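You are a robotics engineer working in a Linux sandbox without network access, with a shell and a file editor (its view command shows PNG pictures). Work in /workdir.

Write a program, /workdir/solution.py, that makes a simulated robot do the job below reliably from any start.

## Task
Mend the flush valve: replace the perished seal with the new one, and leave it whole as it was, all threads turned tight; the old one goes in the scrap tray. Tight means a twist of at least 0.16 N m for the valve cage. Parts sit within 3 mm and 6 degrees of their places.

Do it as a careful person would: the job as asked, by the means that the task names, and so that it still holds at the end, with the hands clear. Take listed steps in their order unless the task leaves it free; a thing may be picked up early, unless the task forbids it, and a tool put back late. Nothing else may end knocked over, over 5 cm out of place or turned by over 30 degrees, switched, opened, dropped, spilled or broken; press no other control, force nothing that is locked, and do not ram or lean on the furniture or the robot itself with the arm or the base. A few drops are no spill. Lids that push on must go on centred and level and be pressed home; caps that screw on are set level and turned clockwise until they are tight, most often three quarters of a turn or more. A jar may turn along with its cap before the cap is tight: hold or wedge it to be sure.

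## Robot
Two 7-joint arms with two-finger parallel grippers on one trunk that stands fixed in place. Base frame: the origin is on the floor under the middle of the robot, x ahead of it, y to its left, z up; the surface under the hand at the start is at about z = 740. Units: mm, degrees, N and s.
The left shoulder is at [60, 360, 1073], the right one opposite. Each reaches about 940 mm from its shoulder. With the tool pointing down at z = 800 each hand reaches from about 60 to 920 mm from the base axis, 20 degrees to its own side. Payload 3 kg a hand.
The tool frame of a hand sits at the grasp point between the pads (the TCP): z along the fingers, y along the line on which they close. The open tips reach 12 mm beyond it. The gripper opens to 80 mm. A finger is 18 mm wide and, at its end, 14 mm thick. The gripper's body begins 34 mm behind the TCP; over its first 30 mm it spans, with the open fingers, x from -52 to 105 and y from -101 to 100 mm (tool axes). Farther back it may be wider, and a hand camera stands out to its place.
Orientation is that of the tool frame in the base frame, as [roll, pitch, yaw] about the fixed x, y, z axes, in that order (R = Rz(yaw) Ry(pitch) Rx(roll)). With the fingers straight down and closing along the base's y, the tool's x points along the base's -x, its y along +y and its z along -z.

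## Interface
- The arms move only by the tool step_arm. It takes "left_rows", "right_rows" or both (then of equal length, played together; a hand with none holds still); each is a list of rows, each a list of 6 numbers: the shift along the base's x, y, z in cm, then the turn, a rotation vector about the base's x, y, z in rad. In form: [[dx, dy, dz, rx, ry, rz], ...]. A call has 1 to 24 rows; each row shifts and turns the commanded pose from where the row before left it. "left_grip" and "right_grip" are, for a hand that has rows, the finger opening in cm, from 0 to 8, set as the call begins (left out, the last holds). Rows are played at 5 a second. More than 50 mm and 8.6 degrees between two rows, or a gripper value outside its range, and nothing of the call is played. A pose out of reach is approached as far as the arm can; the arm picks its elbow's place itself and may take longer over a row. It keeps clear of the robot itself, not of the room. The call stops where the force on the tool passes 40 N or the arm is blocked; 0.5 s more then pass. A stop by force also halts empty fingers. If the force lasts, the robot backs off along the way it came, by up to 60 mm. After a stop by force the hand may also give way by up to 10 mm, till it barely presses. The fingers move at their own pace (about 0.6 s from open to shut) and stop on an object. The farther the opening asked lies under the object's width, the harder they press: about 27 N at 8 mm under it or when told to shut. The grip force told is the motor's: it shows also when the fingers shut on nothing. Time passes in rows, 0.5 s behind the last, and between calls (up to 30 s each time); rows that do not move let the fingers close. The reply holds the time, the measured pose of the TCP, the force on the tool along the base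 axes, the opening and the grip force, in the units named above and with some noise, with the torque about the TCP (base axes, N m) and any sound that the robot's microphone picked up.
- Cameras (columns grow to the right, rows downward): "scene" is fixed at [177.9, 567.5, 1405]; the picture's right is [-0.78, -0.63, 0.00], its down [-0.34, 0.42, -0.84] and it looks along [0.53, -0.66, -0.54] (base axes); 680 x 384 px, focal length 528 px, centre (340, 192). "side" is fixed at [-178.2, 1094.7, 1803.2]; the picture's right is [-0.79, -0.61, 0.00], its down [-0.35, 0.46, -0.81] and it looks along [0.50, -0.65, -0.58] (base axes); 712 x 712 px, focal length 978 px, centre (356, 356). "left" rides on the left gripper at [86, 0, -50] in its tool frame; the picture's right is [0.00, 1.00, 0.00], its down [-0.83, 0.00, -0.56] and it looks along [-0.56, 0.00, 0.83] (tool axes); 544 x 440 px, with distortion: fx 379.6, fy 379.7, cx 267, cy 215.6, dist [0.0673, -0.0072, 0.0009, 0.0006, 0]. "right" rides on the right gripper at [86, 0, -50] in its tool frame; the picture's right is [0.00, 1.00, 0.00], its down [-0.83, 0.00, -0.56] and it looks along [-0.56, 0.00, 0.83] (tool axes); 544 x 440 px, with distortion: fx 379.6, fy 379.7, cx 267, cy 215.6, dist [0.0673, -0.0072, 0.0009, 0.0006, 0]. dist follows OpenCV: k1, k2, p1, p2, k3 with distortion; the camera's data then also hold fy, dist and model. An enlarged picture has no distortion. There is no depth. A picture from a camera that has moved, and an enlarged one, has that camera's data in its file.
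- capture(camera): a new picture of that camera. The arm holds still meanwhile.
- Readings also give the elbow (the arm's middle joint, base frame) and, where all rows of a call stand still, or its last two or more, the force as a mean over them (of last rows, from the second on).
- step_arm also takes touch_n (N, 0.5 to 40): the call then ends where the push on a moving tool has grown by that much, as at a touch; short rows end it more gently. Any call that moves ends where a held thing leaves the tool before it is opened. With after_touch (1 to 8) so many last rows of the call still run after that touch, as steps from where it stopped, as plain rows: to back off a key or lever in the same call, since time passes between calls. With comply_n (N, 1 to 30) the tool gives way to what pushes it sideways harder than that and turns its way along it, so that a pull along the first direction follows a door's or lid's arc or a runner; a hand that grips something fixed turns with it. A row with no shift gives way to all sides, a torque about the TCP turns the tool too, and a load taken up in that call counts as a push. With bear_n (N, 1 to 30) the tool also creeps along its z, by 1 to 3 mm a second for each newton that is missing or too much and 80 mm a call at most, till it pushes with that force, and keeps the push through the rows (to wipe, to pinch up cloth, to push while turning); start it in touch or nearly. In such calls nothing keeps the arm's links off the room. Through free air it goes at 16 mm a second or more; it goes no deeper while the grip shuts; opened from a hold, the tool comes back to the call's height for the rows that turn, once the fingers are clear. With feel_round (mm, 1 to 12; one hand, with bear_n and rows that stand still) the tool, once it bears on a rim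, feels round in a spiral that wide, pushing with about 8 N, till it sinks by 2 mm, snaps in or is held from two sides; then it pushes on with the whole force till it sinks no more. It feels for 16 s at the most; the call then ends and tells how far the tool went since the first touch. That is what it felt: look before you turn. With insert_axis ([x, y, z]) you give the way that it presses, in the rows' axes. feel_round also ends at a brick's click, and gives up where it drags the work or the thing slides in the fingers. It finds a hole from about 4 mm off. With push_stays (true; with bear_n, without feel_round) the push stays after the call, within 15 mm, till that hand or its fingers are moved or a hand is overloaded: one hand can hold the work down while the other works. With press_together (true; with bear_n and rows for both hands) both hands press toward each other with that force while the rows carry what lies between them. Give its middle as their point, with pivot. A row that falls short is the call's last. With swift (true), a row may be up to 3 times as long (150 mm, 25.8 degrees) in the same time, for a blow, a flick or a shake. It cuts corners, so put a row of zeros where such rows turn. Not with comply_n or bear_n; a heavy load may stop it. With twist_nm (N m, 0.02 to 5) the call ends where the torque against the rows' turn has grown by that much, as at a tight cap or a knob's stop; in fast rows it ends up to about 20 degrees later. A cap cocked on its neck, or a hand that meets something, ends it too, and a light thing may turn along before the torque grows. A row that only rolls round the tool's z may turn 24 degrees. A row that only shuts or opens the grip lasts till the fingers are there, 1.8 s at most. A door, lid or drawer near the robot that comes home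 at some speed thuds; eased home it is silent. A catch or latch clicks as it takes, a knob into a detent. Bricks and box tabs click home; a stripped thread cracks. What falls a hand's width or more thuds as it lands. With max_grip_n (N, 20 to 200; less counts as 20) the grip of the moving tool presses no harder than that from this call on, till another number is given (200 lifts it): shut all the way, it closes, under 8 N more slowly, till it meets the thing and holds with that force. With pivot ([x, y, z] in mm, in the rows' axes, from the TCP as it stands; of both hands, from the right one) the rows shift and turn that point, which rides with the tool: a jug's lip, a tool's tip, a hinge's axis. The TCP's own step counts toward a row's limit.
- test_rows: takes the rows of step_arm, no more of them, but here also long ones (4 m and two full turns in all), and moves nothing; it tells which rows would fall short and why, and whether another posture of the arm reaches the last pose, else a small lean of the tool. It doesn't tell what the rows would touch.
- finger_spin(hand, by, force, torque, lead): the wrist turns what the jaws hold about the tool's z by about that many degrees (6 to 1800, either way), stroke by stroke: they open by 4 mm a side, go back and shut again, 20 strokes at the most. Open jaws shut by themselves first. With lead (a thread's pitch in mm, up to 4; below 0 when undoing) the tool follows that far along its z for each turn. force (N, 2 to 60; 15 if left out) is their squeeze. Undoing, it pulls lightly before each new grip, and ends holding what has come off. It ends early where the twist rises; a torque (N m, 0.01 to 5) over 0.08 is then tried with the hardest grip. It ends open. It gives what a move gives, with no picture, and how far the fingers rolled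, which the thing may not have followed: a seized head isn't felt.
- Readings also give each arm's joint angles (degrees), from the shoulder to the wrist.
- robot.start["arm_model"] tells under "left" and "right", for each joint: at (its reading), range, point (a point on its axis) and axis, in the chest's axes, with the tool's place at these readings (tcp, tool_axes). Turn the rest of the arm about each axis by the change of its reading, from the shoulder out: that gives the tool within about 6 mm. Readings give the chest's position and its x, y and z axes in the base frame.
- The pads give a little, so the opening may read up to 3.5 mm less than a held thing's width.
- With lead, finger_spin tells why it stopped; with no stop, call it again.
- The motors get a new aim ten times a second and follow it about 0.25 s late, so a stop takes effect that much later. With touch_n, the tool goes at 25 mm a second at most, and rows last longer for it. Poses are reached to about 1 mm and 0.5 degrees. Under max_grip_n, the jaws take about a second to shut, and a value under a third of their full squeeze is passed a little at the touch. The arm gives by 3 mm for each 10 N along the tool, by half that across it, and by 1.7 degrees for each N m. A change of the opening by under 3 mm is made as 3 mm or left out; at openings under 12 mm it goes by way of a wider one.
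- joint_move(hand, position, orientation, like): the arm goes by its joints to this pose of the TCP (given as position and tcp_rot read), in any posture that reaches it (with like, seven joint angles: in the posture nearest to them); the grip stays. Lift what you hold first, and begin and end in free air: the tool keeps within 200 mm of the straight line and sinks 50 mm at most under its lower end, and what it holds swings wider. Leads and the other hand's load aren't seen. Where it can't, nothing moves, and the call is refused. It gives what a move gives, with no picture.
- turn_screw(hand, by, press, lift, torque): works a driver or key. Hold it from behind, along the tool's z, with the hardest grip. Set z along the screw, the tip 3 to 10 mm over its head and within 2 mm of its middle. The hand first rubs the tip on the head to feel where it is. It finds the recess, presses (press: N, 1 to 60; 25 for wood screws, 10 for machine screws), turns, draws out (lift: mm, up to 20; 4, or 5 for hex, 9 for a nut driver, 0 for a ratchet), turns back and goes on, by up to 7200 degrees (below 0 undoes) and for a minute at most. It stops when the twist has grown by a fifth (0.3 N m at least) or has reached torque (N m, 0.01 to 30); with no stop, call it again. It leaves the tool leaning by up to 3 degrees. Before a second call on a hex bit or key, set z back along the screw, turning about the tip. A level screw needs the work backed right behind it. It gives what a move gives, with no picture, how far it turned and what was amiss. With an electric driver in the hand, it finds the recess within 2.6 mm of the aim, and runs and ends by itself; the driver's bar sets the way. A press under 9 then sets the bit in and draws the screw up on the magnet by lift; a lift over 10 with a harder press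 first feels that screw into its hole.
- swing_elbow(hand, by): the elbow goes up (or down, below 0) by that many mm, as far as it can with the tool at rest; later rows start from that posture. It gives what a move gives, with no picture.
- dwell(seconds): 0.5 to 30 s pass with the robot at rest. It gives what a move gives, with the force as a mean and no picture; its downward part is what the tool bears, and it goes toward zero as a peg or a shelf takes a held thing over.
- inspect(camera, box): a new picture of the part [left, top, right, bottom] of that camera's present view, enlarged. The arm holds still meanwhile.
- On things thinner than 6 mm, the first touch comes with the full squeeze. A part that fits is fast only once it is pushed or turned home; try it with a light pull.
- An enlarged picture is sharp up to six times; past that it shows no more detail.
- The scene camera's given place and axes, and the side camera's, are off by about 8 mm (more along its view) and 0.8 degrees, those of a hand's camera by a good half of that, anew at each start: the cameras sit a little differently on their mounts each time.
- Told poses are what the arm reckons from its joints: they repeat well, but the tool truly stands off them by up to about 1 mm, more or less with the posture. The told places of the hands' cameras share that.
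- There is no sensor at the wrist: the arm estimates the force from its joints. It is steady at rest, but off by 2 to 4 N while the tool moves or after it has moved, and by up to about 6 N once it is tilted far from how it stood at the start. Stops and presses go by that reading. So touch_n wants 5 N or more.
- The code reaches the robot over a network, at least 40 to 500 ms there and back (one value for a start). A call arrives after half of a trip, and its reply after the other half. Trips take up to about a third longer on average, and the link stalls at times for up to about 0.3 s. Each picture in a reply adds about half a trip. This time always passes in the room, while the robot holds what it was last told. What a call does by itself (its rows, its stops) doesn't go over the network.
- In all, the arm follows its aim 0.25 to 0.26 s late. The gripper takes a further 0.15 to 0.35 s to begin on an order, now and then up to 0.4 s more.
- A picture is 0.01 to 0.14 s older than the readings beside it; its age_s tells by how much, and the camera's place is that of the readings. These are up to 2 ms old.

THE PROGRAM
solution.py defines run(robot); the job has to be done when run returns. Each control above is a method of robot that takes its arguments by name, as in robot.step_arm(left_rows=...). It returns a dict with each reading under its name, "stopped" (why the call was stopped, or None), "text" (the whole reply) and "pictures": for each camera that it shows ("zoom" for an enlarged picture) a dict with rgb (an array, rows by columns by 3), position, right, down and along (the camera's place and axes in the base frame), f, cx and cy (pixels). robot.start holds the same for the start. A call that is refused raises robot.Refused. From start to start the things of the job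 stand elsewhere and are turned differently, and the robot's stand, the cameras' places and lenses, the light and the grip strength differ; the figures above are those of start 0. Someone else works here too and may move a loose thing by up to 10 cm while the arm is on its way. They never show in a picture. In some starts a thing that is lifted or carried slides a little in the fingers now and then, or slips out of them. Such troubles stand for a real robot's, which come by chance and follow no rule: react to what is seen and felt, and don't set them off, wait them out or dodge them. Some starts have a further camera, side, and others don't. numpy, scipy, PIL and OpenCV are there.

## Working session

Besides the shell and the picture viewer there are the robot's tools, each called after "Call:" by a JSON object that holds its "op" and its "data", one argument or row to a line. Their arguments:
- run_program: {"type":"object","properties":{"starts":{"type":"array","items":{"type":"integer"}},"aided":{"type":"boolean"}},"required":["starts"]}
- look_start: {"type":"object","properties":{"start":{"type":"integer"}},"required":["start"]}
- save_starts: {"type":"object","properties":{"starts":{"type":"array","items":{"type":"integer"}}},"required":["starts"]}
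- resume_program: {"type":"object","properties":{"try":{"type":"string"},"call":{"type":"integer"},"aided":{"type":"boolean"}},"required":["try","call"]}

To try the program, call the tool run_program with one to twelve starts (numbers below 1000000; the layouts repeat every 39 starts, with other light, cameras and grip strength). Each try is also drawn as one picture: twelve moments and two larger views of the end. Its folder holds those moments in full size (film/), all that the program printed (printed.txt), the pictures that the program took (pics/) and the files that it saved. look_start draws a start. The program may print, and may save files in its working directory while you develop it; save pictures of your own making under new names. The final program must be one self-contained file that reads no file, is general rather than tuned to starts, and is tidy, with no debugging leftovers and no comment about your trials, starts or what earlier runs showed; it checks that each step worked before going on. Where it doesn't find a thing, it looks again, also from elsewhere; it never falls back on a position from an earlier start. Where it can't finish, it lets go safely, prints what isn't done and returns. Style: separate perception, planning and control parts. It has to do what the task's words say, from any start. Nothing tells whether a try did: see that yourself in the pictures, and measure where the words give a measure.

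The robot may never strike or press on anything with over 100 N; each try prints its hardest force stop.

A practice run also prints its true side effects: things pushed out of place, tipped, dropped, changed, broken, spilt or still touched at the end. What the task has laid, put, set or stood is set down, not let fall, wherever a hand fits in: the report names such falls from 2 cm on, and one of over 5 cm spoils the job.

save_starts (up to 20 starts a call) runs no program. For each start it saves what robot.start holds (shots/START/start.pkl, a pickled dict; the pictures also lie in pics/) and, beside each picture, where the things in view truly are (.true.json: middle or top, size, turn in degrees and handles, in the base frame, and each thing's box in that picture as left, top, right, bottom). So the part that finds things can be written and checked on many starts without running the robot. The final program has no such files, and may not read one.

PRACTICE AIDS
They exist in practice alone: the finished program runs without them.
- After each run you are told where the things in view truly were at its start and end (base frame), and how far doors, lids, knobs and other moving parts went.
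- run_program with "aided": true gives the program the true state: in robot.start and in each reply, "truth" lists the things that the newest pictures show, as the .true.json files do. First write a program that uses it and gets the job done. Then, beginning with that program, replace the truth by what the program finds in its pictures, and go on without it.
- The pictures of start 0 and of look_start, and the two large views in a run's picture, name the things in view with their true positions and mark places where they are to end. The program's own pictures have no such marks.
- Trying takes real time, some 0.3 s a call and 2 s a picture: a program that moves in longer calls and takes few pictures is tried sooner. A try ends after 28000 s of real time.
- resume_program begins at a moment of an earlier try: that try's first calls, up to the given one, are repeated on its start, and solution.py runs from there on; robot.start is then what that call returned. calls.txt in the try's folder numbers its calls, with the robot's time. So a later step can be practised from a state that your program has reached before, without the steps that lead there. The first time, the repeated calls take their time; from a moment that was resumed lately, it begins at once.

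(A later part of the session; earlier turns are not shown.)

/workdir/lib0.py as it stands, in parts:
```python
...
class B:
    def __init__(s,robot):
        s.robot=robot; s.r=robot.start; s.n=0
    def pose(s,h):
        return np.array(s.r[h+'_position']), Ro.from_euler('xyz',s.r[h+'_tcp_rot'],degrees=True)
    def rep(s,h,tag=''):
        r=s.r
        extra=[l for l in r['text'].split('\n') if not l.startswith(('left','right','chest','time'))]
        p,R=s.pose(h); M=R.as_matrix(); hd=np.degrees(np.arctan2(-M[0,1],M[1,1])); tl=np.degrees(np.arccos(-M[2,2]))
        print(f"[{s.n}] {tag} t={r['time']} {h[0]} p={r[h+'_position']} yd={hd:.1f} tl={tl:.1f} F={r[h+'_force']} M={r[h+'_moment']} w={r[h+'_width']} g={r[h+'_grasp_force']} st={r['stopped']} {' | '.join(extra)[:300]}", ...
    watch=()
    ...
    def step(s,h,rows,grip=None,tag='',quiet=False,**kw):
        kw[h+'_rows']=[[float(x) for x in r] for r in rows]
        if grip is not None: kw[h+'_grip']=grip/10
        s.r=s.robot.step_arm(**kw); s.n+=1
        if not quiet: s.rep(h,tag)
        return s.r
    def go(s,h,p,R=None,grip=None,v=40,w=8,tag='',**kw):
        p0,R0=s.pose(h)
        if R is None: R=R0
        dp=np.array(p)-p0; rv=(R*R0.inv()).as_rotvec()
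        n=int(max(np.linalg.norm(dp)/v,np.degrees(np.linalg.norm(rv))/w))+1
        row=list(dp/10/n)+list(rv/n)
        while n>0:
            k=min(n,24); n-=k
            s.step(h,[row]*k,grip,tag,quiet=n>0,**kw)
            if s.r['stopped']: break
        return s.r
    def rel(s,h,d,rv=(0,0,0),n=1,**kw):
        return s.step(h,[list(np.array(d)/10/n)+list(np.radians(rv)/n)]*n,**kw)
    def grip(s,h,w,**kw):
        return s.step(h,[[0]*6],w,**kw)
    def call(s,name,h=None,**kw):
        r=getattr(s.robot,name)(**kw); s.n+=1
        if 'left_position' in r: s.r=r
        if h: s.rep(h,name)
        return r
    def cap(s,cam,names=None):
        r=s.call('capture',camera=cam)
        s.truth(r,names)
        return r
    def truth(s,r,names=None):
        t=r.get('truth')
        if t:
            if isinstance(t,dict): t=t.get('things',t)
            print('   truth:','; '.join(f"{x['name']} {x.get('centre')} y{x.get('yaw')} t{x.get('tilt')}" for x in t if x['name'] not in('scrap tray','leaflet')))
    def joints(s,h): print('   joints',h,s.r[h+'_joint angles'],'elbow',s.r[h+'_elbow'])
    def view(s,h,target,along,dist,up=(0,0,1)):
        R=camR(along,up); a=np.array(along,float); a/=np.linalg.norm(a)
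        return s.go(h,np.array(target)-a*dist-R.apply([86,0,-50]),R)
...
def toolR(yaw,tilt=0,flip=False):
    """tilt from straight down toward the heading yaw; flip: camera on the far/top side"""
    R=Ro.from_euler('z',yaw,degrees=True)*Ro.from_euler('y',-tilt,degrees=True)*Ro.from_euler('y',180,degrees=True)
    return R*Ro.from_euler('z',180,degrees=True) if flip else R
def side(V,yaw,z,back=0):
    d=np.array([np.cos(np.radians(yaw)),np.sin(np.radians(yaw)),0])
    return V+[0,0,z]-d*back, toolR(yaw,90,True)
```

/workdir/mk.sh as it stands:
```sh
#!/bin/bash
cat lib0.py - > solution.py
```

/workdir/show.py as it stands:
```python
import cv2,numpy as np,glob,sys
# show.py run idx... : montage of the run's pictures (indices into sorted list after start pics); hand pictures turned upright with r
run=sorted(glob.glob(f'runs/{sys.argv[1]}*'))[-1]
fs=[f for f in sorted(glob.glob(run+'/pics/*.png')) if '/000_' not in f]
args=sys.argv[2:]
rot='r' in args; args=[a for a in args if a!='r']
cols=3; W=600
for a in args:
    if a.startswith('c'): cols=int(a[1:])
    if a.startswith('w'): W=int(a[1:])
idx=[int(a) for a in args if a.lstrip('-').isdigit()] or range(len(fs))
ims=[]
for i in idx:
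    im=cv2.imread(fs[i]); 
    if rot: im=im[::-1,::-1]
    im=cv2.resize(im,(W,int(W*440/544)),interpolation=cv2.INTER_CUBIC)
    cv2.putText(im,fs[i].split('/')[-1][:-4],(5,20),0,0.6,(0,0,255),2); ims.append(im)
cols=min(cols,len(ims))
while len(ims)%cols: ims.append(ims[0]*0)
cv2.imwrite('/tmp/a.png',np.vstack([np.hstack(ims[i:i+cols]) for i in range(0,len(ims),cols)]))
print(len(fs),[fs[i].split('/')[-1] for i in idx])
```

```bash
cd /workdir; python3 - <<'E'
s=open('lib0.py').read()
s=s.replace("s.r=robot.start; s.n=0","s.r=robot.start; s.n=0; s.cmd={h:s.pose(h) for h in ('left','right')}")
s=s.replace("""s.r=s.robot.step_arm(**kw); s.n+=1
""","""s.r=s.robot.step_arm(**kw); s.n+=1
        p,R=s.cmd[h]
        for r in rows: p=p+10*np.array(r[:3]); R=Ro.from_rotvec(r[3:])*R
        s.cmd[h]=s.pose(h) if (s.r['stopped'] or 'bear_n' in kw or 'comply_n' in kw) else (p,R)
""")
s=s.replace("        p0,R0=s.pose(h)\n","        p0,R0=s.cmd[h]\n")
s=s.replace("        if h: s.rep(h,name)","        if name=='joint_move': s.cmd[h]=s.pose(h)\n        if h: s.rep(h,name)")
s=s.replace("('left','right','chest','time')","('left','right','chest','time','stops so far')")
s=s.replace(" st={r['stopped']}","")
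open('lib0.py','w').write(s)
E
./mk.sh <<'E'
def run(robot):
    b=B(robot); V=np.array([710,-20,0.]); b.watch=['valve cage']
    b.cap('right')
    for i in range(12):
        b.grip('left',0,quiet=True)
        b.rel('left',[0,0,0.5],[0,0,50],n=7)
        b.step('left',[[0,0,0.1,0,0,0]]*2+[[0]*6]*3,tag='pull')
        if b.pose('left')[0][2]>850.3 and b.r['left_force'][2]>0:
            b.step('left',[[0,0,0.1,0,0,0]]*2+[[0]*6]*3,tag='pull2')
            if b.r['left_force'][2]>0: break
            b.rel('left',[0,0,-2],quiet=True)
        b.rel('left',[0,0,-2],quiet=True)
        b.grip('left',75,quiet=True)
        b.rel('left',[0,0,-0.5],[0,0,-50],n=7,quiet=True)
    b.cap('right')
E
```

```text
(no output)
```

Call:
{"op": "resume_program", "data": {
  "try": "006_start0",
  "call": 35,
  "aided": true
}}

```text
start 0: the program ran to its end; ended at 127 s after 48 calls; force stops 0; side effects: fv cage is still touched; picture: runs/008_start0/film.png
truly, at the start (base frame, mm): new seal middle [538.0, 46.0, 744.0], turned 26.0 degrees; lift tube middle [710.0, -20.0, 856.0], turned -90.0 degrees; stop ring middle [710.0, -20.0, 874.0], turned -90.0 degrees; flush button middle [710.0, -20.0, 916.0], turned -90.0 degrees; valve cage middle [710.0, -20.0, 819.0], turned -90.0 degrees; perished seal middle [710.0, -20.0, 800.0], turned -90.0 degrees; scrap tray top [685.0, -290.0, 744.0], turned -90.0 degrees
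truly, at the end (base frame, mm): new seal middle [538.0, 46.0, 744.0], turned 26.0 degrees; lift tube middle [710.0, -20.0, 856.0], turned -90.0 degrees; float middle [710.0, -20.0, 828.0], turned -90.0 degrees; stop ring middle [711.0, -20.0, 884.0], turned 154.0 degrees; flush button middle [710.0, -20.0, 916.0], turned -90.0 degrees; valve cage middle [711.0, -20.0, 829.0], turned 155.0 degrees; perished seal middle [710.0, -20.0, 800.0], turned -90.0 degrees; scrap tray top [685.0, -290.0, 744.0], turned -90.0 degrees; scrap tray middle [685.0, -290.0, 752.0], turned -90.0 degrees; leaflet middle [1039.0, 16.0, 873.0], turned -91.0 degrees
 2.6, -1.3] M=[0.33, 0.18, -0.66] w=54.1 g=26.4  valcage[710,-20,822]y162t0
[9]  t=65.1 l p=[710.1, -20.0, 849.5] yd=145.3 tl=90.2 F=[-3.1, 3.7, 7.5] M=[0.49, 0.55, -0.7] w=54.5 g=27.1  valcage[710,-20,822]y-147t0
[10] pull t=66.7 l p=[710.0, -20.0, 849.5] yd=145.3 tl=90.3 F=[-0.5, 3.9, 1.0] M=[0.55, 0.45, -0.66] w=54.5 g=27.0  valcage[710,-20,822]y-147t0
[15]  t=74.8 l p=[709.9, -19.8, 848.6] yd=145.1 tl=90.1 F=[-3.5, 4.6, 5.9] M=[0.8, 0.68, -0.7] w=55.0 g=27.0  valcage[710,-20,823]y-97t0
[16] pull t=76.4 l p=[709.8, -19.8, 848.6] yd=145.1 tl=90.1 F=[-2.2, 2.6, 0.7] M=[0.72, 0.61, -0.68] w=55.0 g=27.6  valcage[710,-20,823]y-97t0
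[21]  t=85.0 l p=[709.7, -19.7, 848.4] yd=145.4 tl=90.1 F=[-4.2, 3.4, 4.5] M=[0.5, 0.47, -0.66] w=54.1 g=27.0  valcage[710,-20,823]y-47t0
[22] pull t=86.6 l p=[709.7, -19.7, 848.5] yd=145.4 tl=90.1 F=[-2.8, 3.1, -0.4] M=[0.41, 0.38, -0.63] w=54.1 g=26.4  valcage[710,-20,823]y-47t0
[27]  t=95.1 l p=[710.2, -20.0, 848.7] yd=145.3 tl=90.0 F=[-3.7, 5.3, 4.6] M=[0.6, 0.49, -0.73] w=54.5 g=26.5  valcage[710,-20,824]y4t0
[28] pull t=96.7 l p=[710.2, -20.0, 848.8] yd=145.3 tl=90.0 F=[-1.0, 3.8, -0.8] M=[0.56, 0.41, -0.73] w=54.5 g=27.0  valcage[710,-20,824]y4t0
[33]  t=104.8 l p=[709.9, -19.7, 848.8] yd=145.5 tl=90.1 F=[-3.4, 4.1, 4.8] M=[0.6, 0.51, -0.65] w=55.0 g=26.4  valcage[710,-20,825]y55t0
[34] pull t=106.4 l p=[709.9, -19.7, 848.8] yd=145.5 tl=90.1 F=[-1.7, 3.0, 0.1] M=[0.59, 0.43, -0.65] w=55.0 g=26.3  valcage[710,-20,825]y55t0
[39]  t=114.4 l p=[710.6, -19.6, 849.4] yd=145.0 tl=90.0 F=[-0.4, 5.5, 7.6] M=[0.24, 0.57, -0.67] w=54.3 g=27.0  valcage[711,-20,825]y105t1
[40] pull t=116.0 l p=[710.7, -19.3, 850.1] yd=145.1 tl=90.0 F=[0.5, 5.4, 4.6] M=[0.25, 0.57, -0.65] w=54.3 g=26.8  valcage[711,-19,826]y105t1
[45]  t=123.8 l p=[710.2, -19.8, 848.9] yd=145.2 tl=90.0 F=[-0.1, 5.6, 4.7] M=[0.16, 0.46, -0.8] w=54.3 g=26.6  valcage[711,-20,826]y155t0
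[46] pull t=125.5 l p=[710.2, -19.9, 850.5] yd=145.2 tl=90.0 F=[0.1, 5.7, 4.3] M=[0.15, 0.39, -0.77] w=54.3 g=26.8  valcage[711,-20,828]y155t0
[47] pull2 t=127.0 l p=[710.1, -20.1, 852.3] yd=145.2 tl=90.0 F=[-0.7, 5.5, 4.6] M=[0.17, 0.44, -0.72] w=54.3 g=26.3  valcage[711,-20,829]y155t0
   truth: new seal [538.0, 46.0, 744.0] y26.0 t0; lift tube [710.0, -20.0, 856.0] y-90.0 t0; float [710.0, -20.0, 828.0] y-90.0 t0; stop ring [711.0, -20.0, 884.0] y154.0 t0; flush button [710.0, -20.0, 916.0] y-90.0 t0; valve cage [711.0, -20.0, 829.0] y155.0 t0; perished seal [710.0, -20.0, 800.0] y-90.0 t0
```

```bash
cd /workdir; ./mk.sh <<'E'
def run(robot):
    b=B(robot); V=np.array([710,-20,0.]); b.watch=['valve cage','lift tube']
    b.rel('left',[0,0,-4],n=2)
    b.grip('left',75)
    b.go('left',*side(V,-60,848))
    b.go('left',*side(V,-60,904),v=15)
    b.grip('left',0)
    for i in range(5):
        b.rel('left',[0,0,12],n=3)
    b.cap('right')
    b.rel('left',[0,0,10],n=3)
    b.cap('right')
    b.call('inspect',camera='right',box=[170,40,370,200])
    b.rel('left',[0,170,0],n=16)
    b.cap('right')
    b.call('inspect',camera='right',box=[210,50,330,150])
E
```

```text
(no output)
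```

Call:
{"op": "resume_program", "data": {
  "try": "008_start0",
  "call": 82,
  "aided": true
}}

```text
start 0: the program ran to its end; ended at 145 s after 17 calls; force stops 0; side effects: fv tube is still touched; picture: runs/009_start0/film.png
truly, at the start (base frame, mm): new seal middle [538.0, 46.0, 744.0], turned 26.0 degrees; lift tube middle [710.0, -20.0, 856.0], turned -90.0 degrees; stop ring middle [710.0, -20.0, 874.0], turned -90.0 degrees; flush button middle [710.0, -20.0, 916.0], turned -90.0 degrees; valve cage middle [710.0, -20.0, 819.0], turned -90.0 degrees; perished seal middle [710.0, -20.0, 800.0], turned -90.0 degrees; scrap tray top [685.0, -290.0, 744.0], turned -90.0 degrees
truly, at the end (base frame, mm): new seal middle [538.0, 46.0, 744.0], turned 26.0 degrees; lift tube middle [710.0, 150.0, 926.0], turned -90.0 degrees; stop ring middle [709.0, 150.0, 930.0], turned 154.0 degrees; flush button middle [710.0, 150.0, 986.0], turned -90.0 degrees; valve cage middle [710.0, 150.0, 875.0], turned 155.0 degrees; perished seal middle [710.0, -20.0, 800.0], turned -90.0 degrees; scrap tray top [685.0, -290.0, 744.0], turned -90.0 degrees; scrap tray middle [685.0, -290.0, 752.0], turned -90.0 degrees; leaflet middle [1039.0, 16.0, 873.0], turned -91.0 degrees
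6]y-90t0 valcage[710,-20,825]y155t0
[3]  t=130.7 l p=[710.1, -20.5, 847.5] yd=119.7 tl=90.0 F=[0.3, 5.8, 4.7] M=[0.43, 0.41, -0.37] w=75.2 g=0.1  liftube[710,-20,856]y-90t0 valcage[710,-20,825]y155t0
[4]  t=132.1 l p=[710.2, -19.6, 904.3] yd=120.0 tl=89.9 F=[1.8, 5.6, 5.2] M=[0.48, 0.58, -0.59] w=75.2 g=0.0  liftube[710,-20,856]y-90t0 valcage[710,-20,825]y155t0
[5]  t=133.4 l p=[710.1, -19.7, 904.7] yd=119.9 tl=90.0 F=[1.6, 5.1, 5.5] M=[0.46, 0.56, -0.59] w=23.5 g=27.1  liftube[710,-20,857]y-90t0 valcage[710,-20,825]y155t0
[6]  t=134.7 l p=[709.8, -20.1, 916.2] yd=119.9 tl=90.0 F=[1.1, 5.4, 2.7] M=[0.41, 0.35, -0.6] w=23.5 g=26.4  liftube[710,-20,868]y-90t0 valcage[710,-20,825]y155t0
[7]  t=135.8 l p=[710.0, -19.4, 928.5] yd=119.9 tl=89.9 F=[1.1, 5.7, 1.7] M=[0.4, 0.28, -0.55] w=23.5 g=27.0  liftube[710,-20,881]y-90t0 valcage[710,-20,829]y155t0
[8]  t=137.1 l p=[710.3, -19.7, 940.8] yd=120.0 tl=90.0 F=[2.0, 5.1, 2.1] M=[0.34, 0.28, -0.6] w=23.5 g=27.2  liftube[710,-20,893]y-90t0 valcage[710,-20,841]y155t0
[9]  t=138.2 l p=[710.3, -19.4, 952.0] yd=120.0 tl=90.0 F=[1.4, 4.1, 3.8] M=[0.5, 0.44, -0.59] w=23.5 g=27.4  liftube[710,-20,904]y-90t0 valcage[710,-19,852]y155t0
[10]  t=139.4 l p=[710.1, -19.3, 964.4] yd=120.0 tl=90.0 F=[2.5, 4.3, 4.2] M=[0.47, 0.52, -0.59] w=23.5 g=26.5  liftube[710,-20,916]y-90t0 valcage[710,-20,864]y155t0
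   truth: new seal [538.0, 46.0, 744.0] y26.0 t0; lift tube [710.0, -20.0, 916.0] y-90.0 t0; stop ring [710.0, -19.0, 919.0] y154.0 t0; flush button [711.0, -20.0, 976.0] y-90.0 t0; valve cage [710.0, -20.0, 864.0] y155.0 t0; perished seal [710.0, -20.0, 800.0] y-90.0 t0
[12]  t=140.8 l p=[710.2, -19.2, 973.9] yd=120.0 tl=90.0 F=[3.1, 3.7, 4.4] M=[0.47, 0.44, -0.68] w=23.5 g=26.3  liftube[710,-20,926]y-90t0 valcage[710,-20,874]y155t0
   truth: new seal [538.0, 46.0, 744.0] y26.0 t0; lift tube [710.0, -20.0, 926.0] y-90.0 t0; stop ring [710.0, -19.0, 929.0] y154.0 t0; flush button [711.0, -20.0, 986.0] y-90.0 t0; valve cage [710.0, -20.0, 874.0] y155.0 t0; perished seal [710.0, -20.0, 800.0] y-90.0 t0
[15]  t=144.9 l p=[710.1, 150.5, 974.6] yd=120.0 tl=90.0 F=[-1.5, 6.2, 4.9] M=[0.54, 0.43, -0.28] w=23.5 g=26.8  liftube[710,150,926]y-90t0 valcage[710,150,875]y155t0
   truth: new seal [538.0, 46.0, 744.0] y26.0 t0; lift tube [710.0, 150.0, 926.0] y-90.0 t0; stop ring [709.0, 150.0, 929.0] y154.0 t0; flush button [710.0, 150.0, 986.0] y-90.0 t0; valve cage [710.0, 150.0, 874.0] y155.0 t0; perished seal [710.0, -20.0, 800.0] y-90.0 t0
```

```bash
cd /workdir; python3 show.py 009 r -4 -3 -2 -1 c2 w700; cat $(ls runs/009_start0/pics/*zoom.json | tail -1)
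```

```text
5 ['120_right.png', '121_zoom.png', '123_right.png', '124_zoom.png']
{"position": [461.0, -159.8, 944.7], "right": [-0.4897, 0.8719, 0.0014], "down": [0.2706, 0.1506, 0.9508], "along": [0.8288, 0.466, -0.3097], "f": 1703.8, "cx": 258.6, "cy": 734.9, "age_s": 0.032}
```

View /tmp/a.png

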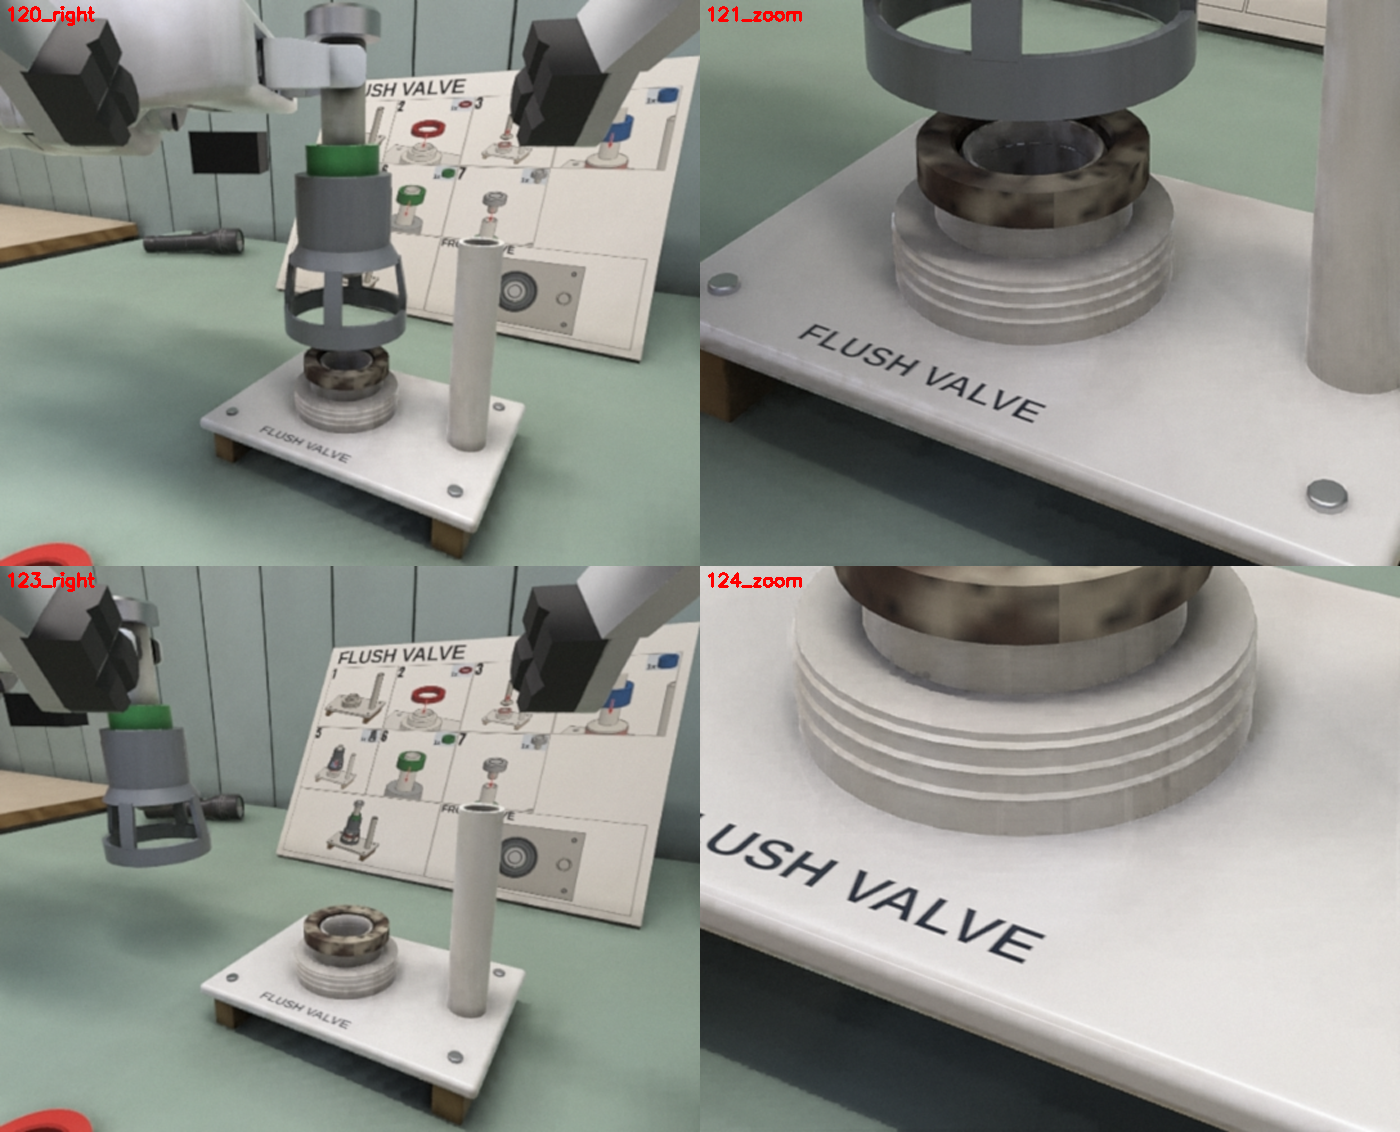

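```bash
cd /workdir; ./mk.sh <<'E'
def run(robot):
    b=B(robot); V=np.array([710,-20,0.]); b.watch=['perished seal','new seal']
    b.rel('left',[0,100,0],n=8)
    b.go('right',V+[-30,0,960],toolR(90))
    b.go('right',V+[0,0,880],toolR(90),v=20)
    b.cap('right')
    b.go('right',V+[0,0,802],toolR(90),v=10,grip=70)
    b.cap('right')
    for w in (60,55,52,48,44):
        b.grip('right',w); b.grip('right',w)
    b.cap('right')
    b.grip('right',60); b.grip('right',52); b.grip('right',52)
    b.rel('right',[0,0,6],n=3)
    b.rel('right',[0,0,6],n=3)
    b.rel('right',[0,0,120],n=8)
    b.cap('right')
    b.go('right',[685,-290,930],toolR(0))
    b.go('right',[685,-290,762],toolR(0),v=20)
    b.go('right',[685,-290,750],toolR(0),v=2,touch_n=6)
    b.grip('right',64)
    b.cap('right')
    b.go('right',[685,-290,930],toolR(0))
    b.view('right',V+[0,0,795],[0.8,0.3,-0.45],200)
    b.cap('right')
    b.call('inspect',camera='right',box=[190,150,350,280])
E
```

```text
(no output)
```

Call:
{"op": "resume_program", "data": {
  "try": "009_start0",
  "call": 99,
  "aided": true
}}

```text
start 0: the program ran to its end; ended at 185 s after 33 calls; force stops 1, the hardest at 47 N; side effects: fv tube is still touched; picture: runs/010_start0/film.png
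truly, at the start (base frame, mm): new seal middle [538.0, 46.0, 744.0], turned 26.0 degrees; lift tube middle [710.0, -20.0, 856.0], turned -90.0 degrees; stop ring middle [710.0, -20.0, 874.0], turned -90.0 degrees; flush button middle [710.0, -20.0, 916.0], turned -90.0 degrees; valve cage middle [710.0, -20.0, 819.0], turned -90.0 degrees; perished seal middle [710.0, -20.0, 800.0], turned -90.0 degrees; scrap tray top [685.0, -290.0, 744.0], turned -90.0 degrees
truly, at the end (base frame, mm): new seal middle [538.0, 46.0, 744.0], turned 26.0 degrees; lift tube middle [710.0, 249.0, 926.0], turned -93.0 degrees; stop ring middle [710.0, 250.0, 929.0], turned 154.0 degrees; flush button middle [710.0, 249.0, 986.0], turned -93.0 degrees; valve cage middle [709.0, 249.0, 874.0], turned 155.0 degrees; perished seal middle [710.0, -20.0, 800.0], turned -90.0 degrees; scrap tray top [685.0, -293.0, 744.0], turned -90.0 degrees; scrap tray middle [685.0, -293.0, 752.0], turned -90.0 degrees; leaflet middle [1039.0, 16.0, 873.0], turned -91.0 degrees
truly, parts that move: tool box lid turns from 0 (shut) to 105 (open) degrees: -0 at the start, -0 to -0 on the way, -0 at the end
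-23.1, 839.7] yd=88.9 tl=3.9 F=[0.7, -2.3, -1.7] M=[0.3, -0.01, -0.01] w=52.0 g=0.0  newseal[538,46,744]y26t0 perseal[710,-20,800]y-90t0
[22]  t=170.2 r p=[714.4, -23.3, 845.6] yd=88.9 tl=3.9 F=[-0.7, -1.4, -1.9] M=[0.25, -0.15, 0.09] w=52.0 g=0.1  newseal[538,46,744]y26t0 perseal[710,-20,800]y-90t0
[23]  t=172.4 r p=[714.6, -23.5, 965.3] yd=88.9 tl=3.9 F=[0.2, -0.8, -0.9] M=[0.23, 0.04, 0.07] w=52.0 g=0.0  newseal[538,46,744]y26t0 perseal[710,-20,800]y-90t0
   truth: new seal [538.0, 46.0, 744.0] y26.0 t0; lift tube [710.0, 249.0, 926.0] y-93.0 t0; stop ring [710.0, 250.0, 929.0] y154.0 t1; flush button [710.0, 249.0, 986.0] y-93.0 t0; valve cage [709.0, 249.0, 874.0] y155.0 t1; perished seal [710.0, -20.0, 800.0] y-90.0 t0
[25]  t=175.6 r p=[684.6, -289.5, 930.6] yd=0.3 tl=1.5 F=[1.1, -0.3, 0.8] M=[0.14, -0.05, 0.06] w=52.0 g=0.0  newseal[538,46,744]y26t0 perseal[710,-20,800]y-90t0
[26]  t=178.0 r p=[684.4, -289.9, 761.4] yd=0.4 tl=1.4 F=[0.7, -1.9, 1.0] M=[0.39, 0.0, 0.08] w=52.0 g=0.1  newseal[538,46,744]y26t0 perseal[710,-20,800]y-90t0
[27]  t=179.7 r p=[684.4, -289.8, 756.8] yd=0.4 tl=1.2 F=[0.5, -1.9, 2.1] M=[0.34, 0.05, -0.01] w=52.2 g=0.1 stopped in row 6 (right hand): the force on the tool changed by as much as was asked; the commanded pose now lies on the row's line, as far along as the tool got newseal[538,46,744]y26t0 perseal[710,-20,800]y-90t0
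[28]  t=180.9 r p=[684.4, -289.8, 756.9] yd=0.4 tl=1.2 F=[0.9, -1.2, 0.7] M=[0.31, 0.02, 0.02] w=64.2 g=0.0  newseal[538,46,744]y26t0 perseal[710,-20,800]y-90t0
   truth: new seal [538.0, 46.0, 744.0] y26.0 t0; lift tube [710.0, 249.0, 926.0] y-93.0 t0; stop ring [710.0, 250.0, 929.0] y154.0 t1; flush button [710.0, 249.0, 986.0] y-93.0 t0; valve cage [709.0, 249.0, 874.0] y155.0 t1; perished seal [710.0, -20.0, 800.0] y-90.0 t0; tool box [1055.0, -470.0, 801.0] y-90.0 t0; tool box lid [1054.0, -470.0, 907.0] yNone tNone
[30]  t=182.8 r p=[684.7, -289.0, 929.9] yd=0.0 tl=0.2 F=[0.8, -0.6, 0.0] M=[0.18, 0.1, 0.1] w=64.2 g=0.1  newseal[538,46,744]y26t0 perseal[710,-20,800]y-90t0
[31]  t=184.8 r p=[637.6, -46.5, 884.5] yd=20.6 tl=28.2 F=[0.0, 0.1, -1.0] M=[0.1, -0.04, 0.17] w=64.2 g=0.0  newseal[538,46,744]y26t0 perseal[710,-20,800]y-90t0
   truth: new seal [538.0, 46.0, 744.0] y26.0 t0; lift tube [710.0, 249.0, 926.0] y-93.0 t0; stop ring [710.0, 250.0, 929.0] y154.0 t1; flush button [710.0, 249.0, 986.0] y-93.0 t0; valve cage [709.0, 249.0, 874.0] y155.0 t1; perished seal [710.0, -20.0, 800.0] y-90.0 t0
```

```bash
cd /workdir; grep -v truth runs/010_start0/printed.txt | cut -c1-250 | head -8; python3 show.py 010 r 0 1 c2 w500
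```

```text
[1]  t=147.4 l p=[709.6, 249.5, 974.4] yd=120.0 tl=90.0 F=[1.9, 3.8, 5.4] M=[0.52, 0.48, -0.46] w=23.2 g=27.3  newseal[538,46,744]y26t0 perseal[710,-20,800]y-90t0
[2]  t=150.1 r p=[679.9, -19.3, 960.0] yd=90.4 tl=0.1 F=[-0.5, -2.5, -0.9] M=[0.3, -0.14, 0.0] w=80.0 g=0.0  newseal[538,46,744]y26t0 perseal[710,-20,800]y-90t0
[3]  t=151.7 r p=[710.4, -19.5, 879.5] yd=90.3 tl=0.1 F=[-1.3, -2.6, 2.3] M=[0.34, -0.18, 0.13] w=80.0 g=0.0  newseal[538,46,744]y26t0 perseal[710,-20,800]y-90t0
[5]  t=154.0 r p=[714.8, -23.6, 834.0] yd=88.5 tl=5.2 F=[0.6, -1.1, 1.5] M=[0.14, 0.1, 0.15] w=69.9 g=0.0 stopped in row 8 (right hand): the force on the tool passed its limit at 47 N (the readings are from after the stop); the commanded pose is now 
[7]  t=155.2 r p=[714.3, -23.4, 834.4] yd=88.7 tl=3.9 F=[-0.2, -1.9, 0.8] M=[0.17, -0.02, 0.03] w=60.0 g=0.1  newseal[538,46,744]y26t0 perseal[710,-20,800]y-90t0
[8]  t=156.2 r p=[714.3, -23.3, 834.4] yd=88.7 tl=3.8 F=[-0.2, -2.0, 0.7] M=[0.18, -0.01, 0.03] w=60.0 g=0.1  newseal[538,46,744]y26t0 perseal[710,-20,800]y-90t0
[9]  t=157.3 r p=[714.4, -23.6, 834.1] yd=88.6 tl=4.0 F=[-0.4, -2.9, 2.0] M=[0.07, -0.03, 0.06] w=55.0 g=0.2  newseal[538,46,744]y26t0 perseal[710,-20,800]y-90t0
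[10]  t=158.2 r p=[714.3, -23.6, 834.1] yd=88.7 tl=4.0 F=[-0.4, -3.0, 1.9] M=[0.08, -0.04, 0.07] w=55.0 g=0.0  newseal[538,46,744]y26t0 perseal[710,-20,800]y-90t0
8 ['126_zoom.png', '131_right.png']
```

View /tmp/a.png

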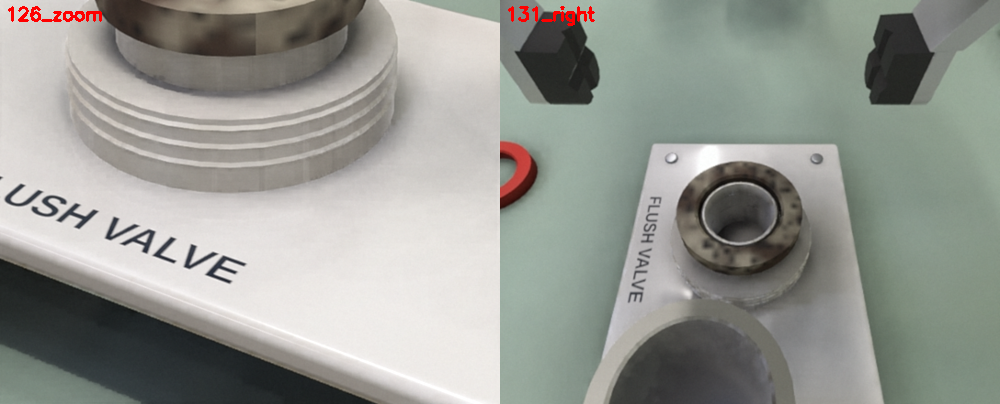

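```bash
cd /workdir; sed -i "s/'scrap tray','leaflet')/'scrap tray','leaflet','tool box','tool box lid') and x['name'] in s.watch/" lib0.py; ./mk.sh <<'E'
def run(robot):
    b=B(robot); V=np.array([710,-20,0.]); b.watch=['perished seal']
    b.rel('left',[-100,200,0],n=12)
    b.go('right',V+[-30,-30,1000],toolR(-90))
    b.go('right',V+[0,0,900],toolR(-90),v=20)
    b.cap('right')
    b.go('right',V+[0,0,803],toolR(-90),v=10,grip=70)
    b.cap('right')
    for w in (60,55,52,48,44):
        b.grip('right',w,quiet=True); b.grip('right',w)
    b.cap('right')
    b.grip('right',60); b.grip('right',52,quiet=True); b.grip('right',52)
    b.rel('right',[0,0,6],n=3)
    b.rel('right',[0,0,6],n=3)
    b.rel('right',[0,0,120],n=8)
    b.cap('right')
    b.go('right',[685,-290,930],toolR(0))
    b.go('right',[685,-290,762],toolR(0),v=20)
    b.go('right',[685,-290,758],toolR(0),v=2,touch_n=6)
    b.grip('right',64)
    b.cap('right')
    b.go('right',[685,-290,930],toolR(0))
    b.view('right',V+[0,0,795],[0.8,0.3,-0.45],200)
    b.cap('right')
    b.call('inspect',camera='right',box=[190,150,350,280])
E
```

```text
(no output)
```

Call:
{"op": "resume_program", "data": {
  "try": "009_start0",
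  "call": 99,
  "aided": true
}}

```text
start 0: the program ran to its end; ended at 187 s after 33 calls; force stops 0; side effects: fv tube is still touched; picture: runs/011_start0/film.png
truly, at the start (base frame, mm): new seal middle [538.0, 46.0, 744.0], turned 26.0 degrees; lift tube middle [710.0, -20.0, 856.0], turned -90.0 degrees; stop ring middle [710.0, -20.0, 874.0], turned -90.0 degrees; flush button middle [710.0, -20.0, 916.0], turned -90.0 degrees; valve cage middle [710.0, -20.0, 819.0], turned -90.0 degrees; perished seal middle [710.0, -20.0, 800.0], turned -90.0 degrees; scrap tray top [685.0, -290.0, 744.0], turned -90.0 degrees
truly, at the end (base frame, mm): new seal middle [538.0, 46.0, 744.0], turned 26.0 degrees; lift tube middle [610.0, 350.0, 926.0], turned -93.0 degrees; flush button middle [611.0, 350.0, 986.0], turned -93.0 degrees; perished seal middle [685.0, -290.0, 748.0], turned 0.0 degrees; scrap tray top [685.0, -290.0, 744.0], turned -90.0 degrees; scrap tray middle [685.0, -290.0, 752.0], turned -90.0 degrees; leaflet middle [1039.0, 16.0, 873.0], turned -91.0 degrees
truly, parts that move: tool box lid turns from 0 (shut) to 105 (open) degrees: -0 at the start, -0 to -0 on the way, -0 at the end
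9, -20.6, 801.9] yd=-89.8 tl=0.1 F=[0.4, -0.8, -0.1] M=[0.15, 0.15, 0.12] w=60.0 g=0.1  perseal[710,-20,800]y-90t0
[10]  t=161.0 r p=[710.6, -20.5, 801.9] yd=-89.8 tl=0.1 F=[0.0, -0.6, 1.0] M=[0.17, 0.04, 0.14] w=55.9 g=1.8  perseal[710,-20,801]y-90t0
[12]  t=163.0 r p=[710.6, -20.5, 801.9] yd=-89.8 tl=0.1 F=[0.0, -0.7, 1.0] M=[0.17, 0.05, 0.14] w=55.4 g=13.3  perseal[710,-20,801]y-90t0
[14]  t=164.8 r p=[710.6, -20.5, 801.9] yd=-89.8 tl=0.1 F=[0.0, -0.6, 1.0] M=[0.17, 0.04, 0.14] w=55.2 g=26.1  perseal[710,-20,801]y-90t0
[16]  t=166.4 r p=[710.6, -20.5, 801.9] yd=-89.8 tl=0.1 F=[0.0, -0.6, 1.0] M=[0.18, 0.05, 0.14] w=55.2 g=25.7  perseal[710,-20,801]y-90t0
   truth: perished seal [710.0, -20.0, 801.0] y-90.0 t0
[18]  t=167.9 r p=[710.6, -20.5, 801.9] yd=-89.8 tl=0.1 F=[0.1, -0.6, 0.9] M=[0.17, 0.05, 0.13] w=60.3 g=0.0  perseal[710,-20,800]y-90t0
[20]  t=169.9 r p=[710.6, -20.5, 801.8] yd=-89.8 tl=0.1 F=[0.1, -0.8, 1.0] M=[0.18, 0.05, 0.14] w=55.7 g=10.5  perseal[710,-20,801]y-90t0
[21]  t=171.3 r p=[710.6, -20.7, 808.0] yd=-89.8 tl=0.1 F=[0.3, -1.6, -1.8] M=[0.37, 0.0, 0.03] w=52.0 g=1.5 stopped in row 3 (right hand): the held thing left the tool; the commanded pose is now the measured one perseal[710,-20,804]y-90t3
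[22]  t=172.5 r p=[710.5, -20.9, 814.0] yd=-89.8 tl=0.1 F=[-0.2, -1.1, -2.3] M=[0.25, -0.03, -0.02] w=52.0 g=0.8  perseal[710,-21,810]y-90t3
[23]  t=174.7 r p=[710.6, -21.1, 934.5] yd=-89.8 tl=0.1 F=[0.1, -1.0, -1.5] M=[0.14, -0.13, 0.04] w=52.0 g=1.0  perseal[711,-21,931]y-90t3
   truth: perished seal [710.0, -21.0, 931.0] y-90.0 t3
[25]  t=177.8 r p=[685.7, -289.1, 930.8] yd=0.0 tl=0.3 F=[0.1, -0.8, -0.5] M=[0.18, -0.04, 0.01] w=52.0 g=1.4  perseal[685,-289,927]y0t3
[26]  t=180.2 r p=[685.2, -290.2, 761.9] yd=-0.3 tl=0.2 F=[0.1, -1.8, 1.2] M=[0.35, 0.01, 0.07] w=52.0 g=1.9  perseal[685,-290,758]y-1t3
[27]  t=181.2 r p=[685.5, -289.4, 758.1] yd=-0.3 tl=0.2 F=[0.6, -1.7, 1.4] M=[0.29, 0.08, 0.12] w=52.0 g=0.9  perseal[685,-290,754]y-1t3
[28]  t=182.4 r p=[685.5, -289.4, 758.1] yd=0.2 tl=0.2 F=[1.4, -1.6, 1.6] M=[0.27, 0.15, 0.06] w=63.9 g=0.1  perseal[685,-290,748]y0t0
   truth: perished seal [685.0, -290.0, 748.0] y0.0 t0
[30]  t=184.2 r p=[684.9, -289.3, 929.8] yd=0.2 tl=0.2 F=[0.6, -2.9, -1.1] M=[0.37, 0.07, 0.0] w=63.9 g=0.1  perseal[685,-290,748]y0t0
[31]  t=187.1 r p=[638.4, -47.1, 885.0] yd=20.4 tl=28.1 F=[0.0, 0.0, 0.1] M=[0.02, -0.08, 0.11] w=63.9 g=0.1  perseal[685,-290,748]y0t0
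   truth: perished seal [685.0, -290.0, 748.0] y0.0 t0
```

```bash
cd /workdir; python3 show.py 011 r 2 3 4 5 -2 -1 c3 w560;  cat $(ls runs/011_start0/pics/*zoom.json | tail -1)
```

```text
8 ['134_right.png', '146_right.png', '154_right.png', '160_right.png', '163_right.png', '164_zoom.png']
{"position": [545.0, -82.0, 890.2], "right": [-0.3477, 0.9376, 0.0033], "down": [0.4372, 0.159, 0.8852], "along": [0.8294, 0.3093, -0.4652], "f": 1292.3, "cx": 262.0, "cy": 222.8, "age_s": 0.037}
```

View /tmp/a.png

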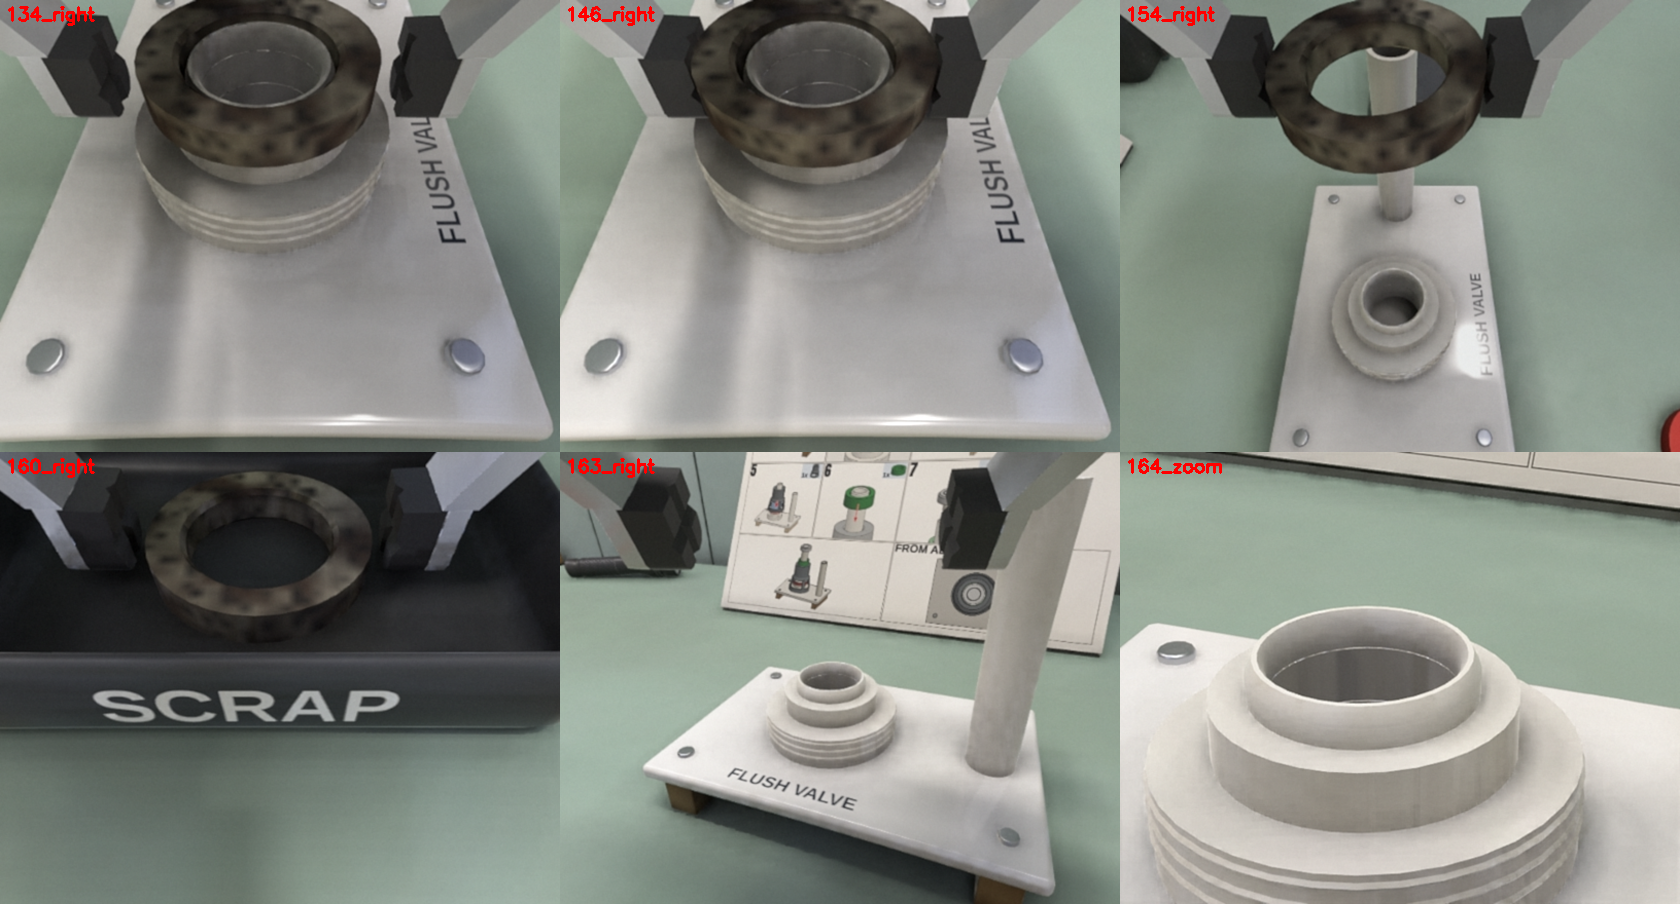

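```bash
cd /workdir; ./mk.sh <<'E'
def run(robot):
    b=B(robot); V=np.array([710,-20,0.]); b.watch=['new seal']
    b.go('right',[538,46,900],toolR(-30),quiet=True) if 0 else b.go('right',[538,46,900],toolR(-30))
    b.go('right',[538,46,820],toolR(-30))
    b.cap('right')
    b.go('right',[538,46,754],toolR(-30),v=8,grip=72)
    b.grip('right',53,quiet=True); b.grip('right',53)
    b.go('right',[538,46,860],toolR(-30),v=15)
    b.cap('right')
    b.go('right',V+[-60,60,860],toolR(-90),v=20)
    b.go('right',V+[0,0,860],toolR(-90),v=20)
    b.cap('right')
    for off in ([0,0],[1.5,0],[0,1.5],[3,0],[0,3]):
        b.go('right',V+[*off,822],toolR(-90),v=10,tag=str(off))
        b.go('right',V+[*off,810],toolR(-90),v=2,touch_n=6)
        b.grip('right',66)
        b.go('right',V+[0,0,810],toolR(-90),v=2)
        b.grip('right',53,quiet=True); b.grip('right',53)
        b.go('right',V+[0,0,830],toolR(-90),v=5)
        if b.r['stopped']: b.go('right',V+[0,0,830],toolR(-90),v=5)
    b.cap('right')
E
```

```text
(no output)
```

Call:
{"op": "resume_program", "data": {
  "try": "011_start0",
  "call": 132,
  "aided": true
}}

```text
start 0: the program ran to its end; ended at 248 s after 50 calls; force stops 0; side effects: fv tube is still touched; picture: runs/012_start0/film.png
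truly, at the start (base frame, mm): new seal middle [538.0, 46.0, 744.0], turned 26.0 degrees; lift tube middle [710.0, -20.0, 856.0], turned -90.0 degrees; stop ring middle [710.0, -20.0, 874.0], turned -90.0 degrees; flush button middle [710.0, -20.0, 916.0], turned -90.0 degrees; valve cage middle [710.0, -20.0, 819.0], turned -90.0 degrees; perished seal middle [710.0, -20.0, 800.0], turned -90.0 degrees; scrap tray top [685.0, -290.0, 744.0], turned -90.0 degrees
truly, at the end (base frame, mm): new seal middle [745.0, -15.0, 793.0], turned -141.0 degrees; lift tube middle [610.0, 350.0, 926.0], turned -94.0 degrees; flush button middle [611.0, 350.0, 986.0], turned -93.0 degrees; perished seal middle [685.0, -290.0, 748.0], turned 0.0 degrees; scrap tray top [685.0, -290.0, 744.0], turned -90.0 degrees; scrap tray middle [685.0, -290.0, 752.0], turned -90.0 degrees; leaflet middle [1039.0, 16.0, 873.0], turned -91.0 degrees
truly, parts that move: tool box lid turns from 0 (shut) to 105 (open) degrees: -0 at the start, -0 to -0 on the way, -0 at the end
 w=55.4 g=8.6  newseal[710,-19,801]y-35t0
[34]  t=229.1 r p=[709.8, -20.0, 821.1] yd=-90.1 tl=0.3 F=[0.1, -2.0, -2.8] M=[0.21, 0.03, 0.02] w=52.9 g=0.9 stopped in row 3 (right hand): the held thing left the tool; the commanded pose is now the measured one newseal[710,-19,810]y-35t0
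[35]  t=230.1 r p=[709.6, -19.6, 829.6] yd=-90.1 tl=0.3 F=[0.1, -1.3, -2.7] M=[0.26, -0.04, 0.11] w=52.9 g=0.9  newseal[709,-19,818]y-35t0
solution.py:12: RuntimeWarning: invalid value encountered in arccos
  p,R=s.pose(h); M=R.as_matrix(); hd=np.degrees(np.arctan2(-M[0,1],M[1,1])); tl=np.degrees(np.arccos(-M[2,2]))
[36] [3, 0] t=230.9 r p=[713.0, -20.6, 821.6] yd=-90.2 tl=nan F=[0.9, -1.3, 0.6] M=[0.23, 0.06, 0.1] w=52.9 g=0.3  newseal[713,-20,810]y-35t0
[37]  t=232.6 r p=[713.2, -19.9, 816.4] yd=-90.2 tl=0.1 F=[-1.8, -0.7, 1.6] M=[0.23, -0.25, 0.09] w=52.9 g=0.5 stopped in row 5 (right hand): the force on the tool changed by as much as was asked; the commanded pose now lies on the row's line, as far along as the tool got newseal[713,-19,806]y-35t3
[38]  t=233.8 r p=[713.3, -19.8, 817.4] yd=-90.2 tl=0.1 F=[-0.2, -0.7, 0.0] M=[0.18, -0.08, 0.12] w=65.8 g=0.1  newseal[738,-6,793]y-114t45
[39]  t=235.2 r p=[710.3, -20.0, 810.8] yd=-89.7 tl=0.0 F=[1.6, -2.1, 0.6] M=[0.41, -0.01, 0.01] w=66.0 g=0.1  newseal[739,-8,794]y-117t48
[41]  t=237.2 r p=[710.3, -20.0, 810.8] yd=-89.7 tl=0.0 F=[-0.2, -0.8, -0.2] M=[0.27, -0.08, 0.02] w=52.9 g=0.2  newseal[745,-15,793]y-140t46
[42]  t=239.0 r p=[709.8, -19.7, 830.7] yd=-89.7 tl=0.0 F=[1.0, -1.4, -2.3] M=[0.24, 0.05, 0.06] w=52.9 g=0.1  newseal[745,-15,793]y-140t46
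[43] [0, 3] t=239.8 r p=[709.7, -17.1, 821.9] yd=-89.7 tl=0.0 F=[-0.2, -1.7, 1.1] M=[0.35, -0.16, 0.12] w=52.9 g=0.0  newseal[744,-13,792]y-134t43
[44]  t=241.9 r p=[710.0, -17.4, 810.4] yd=-89.7 tl=0.0 F=[0.1, -1.1, 1.6] M=[0.22, 0.03, 0.06] w=52.9 g=0.0  newseal[744,-14,792]y-137t43
[45]  t=243.1 r p=[710.0, -17.4, 810.5] yd=-89.7 tl=0.0 F=[0.1, -1.2, 1.6] M=[0.22, 0.02, 0.06] w=66.0 g=0.1  newseal[744,-14,792]y-137t43
[46]  t=244.1 r p=[709.9, -19.6, 810.4] yd=-89.7 tl=0.1 F=[1.1, -0.8, 0.5] M=[0.19, 0.12, 0.08] w=66.0 g=0.1  newseal[744,-14,792]y-137t43
[48]  t=246.1 r p=[709.9, -19.5, 810.5] yd=-89.7 tl=0.1 F=[1.2, -0.6, 0.4] M=[0.17, 0.12, 0.08] w=52.9 g=0.0  newseal[745,-15,793]y-141t45
[49]  t=247.7 r p=[709.8, -19.8, 830.7] yd=-89.6 tl=0.1 F=[0.8, -1.6, -1.6] M=[0.27, 0.08, 0.05] w=52.9 g=0.1  newseal[745,-15,793]y-141t45
   truth: new seal [745.0, -15.0, 793.0] y-141.0 t45
```

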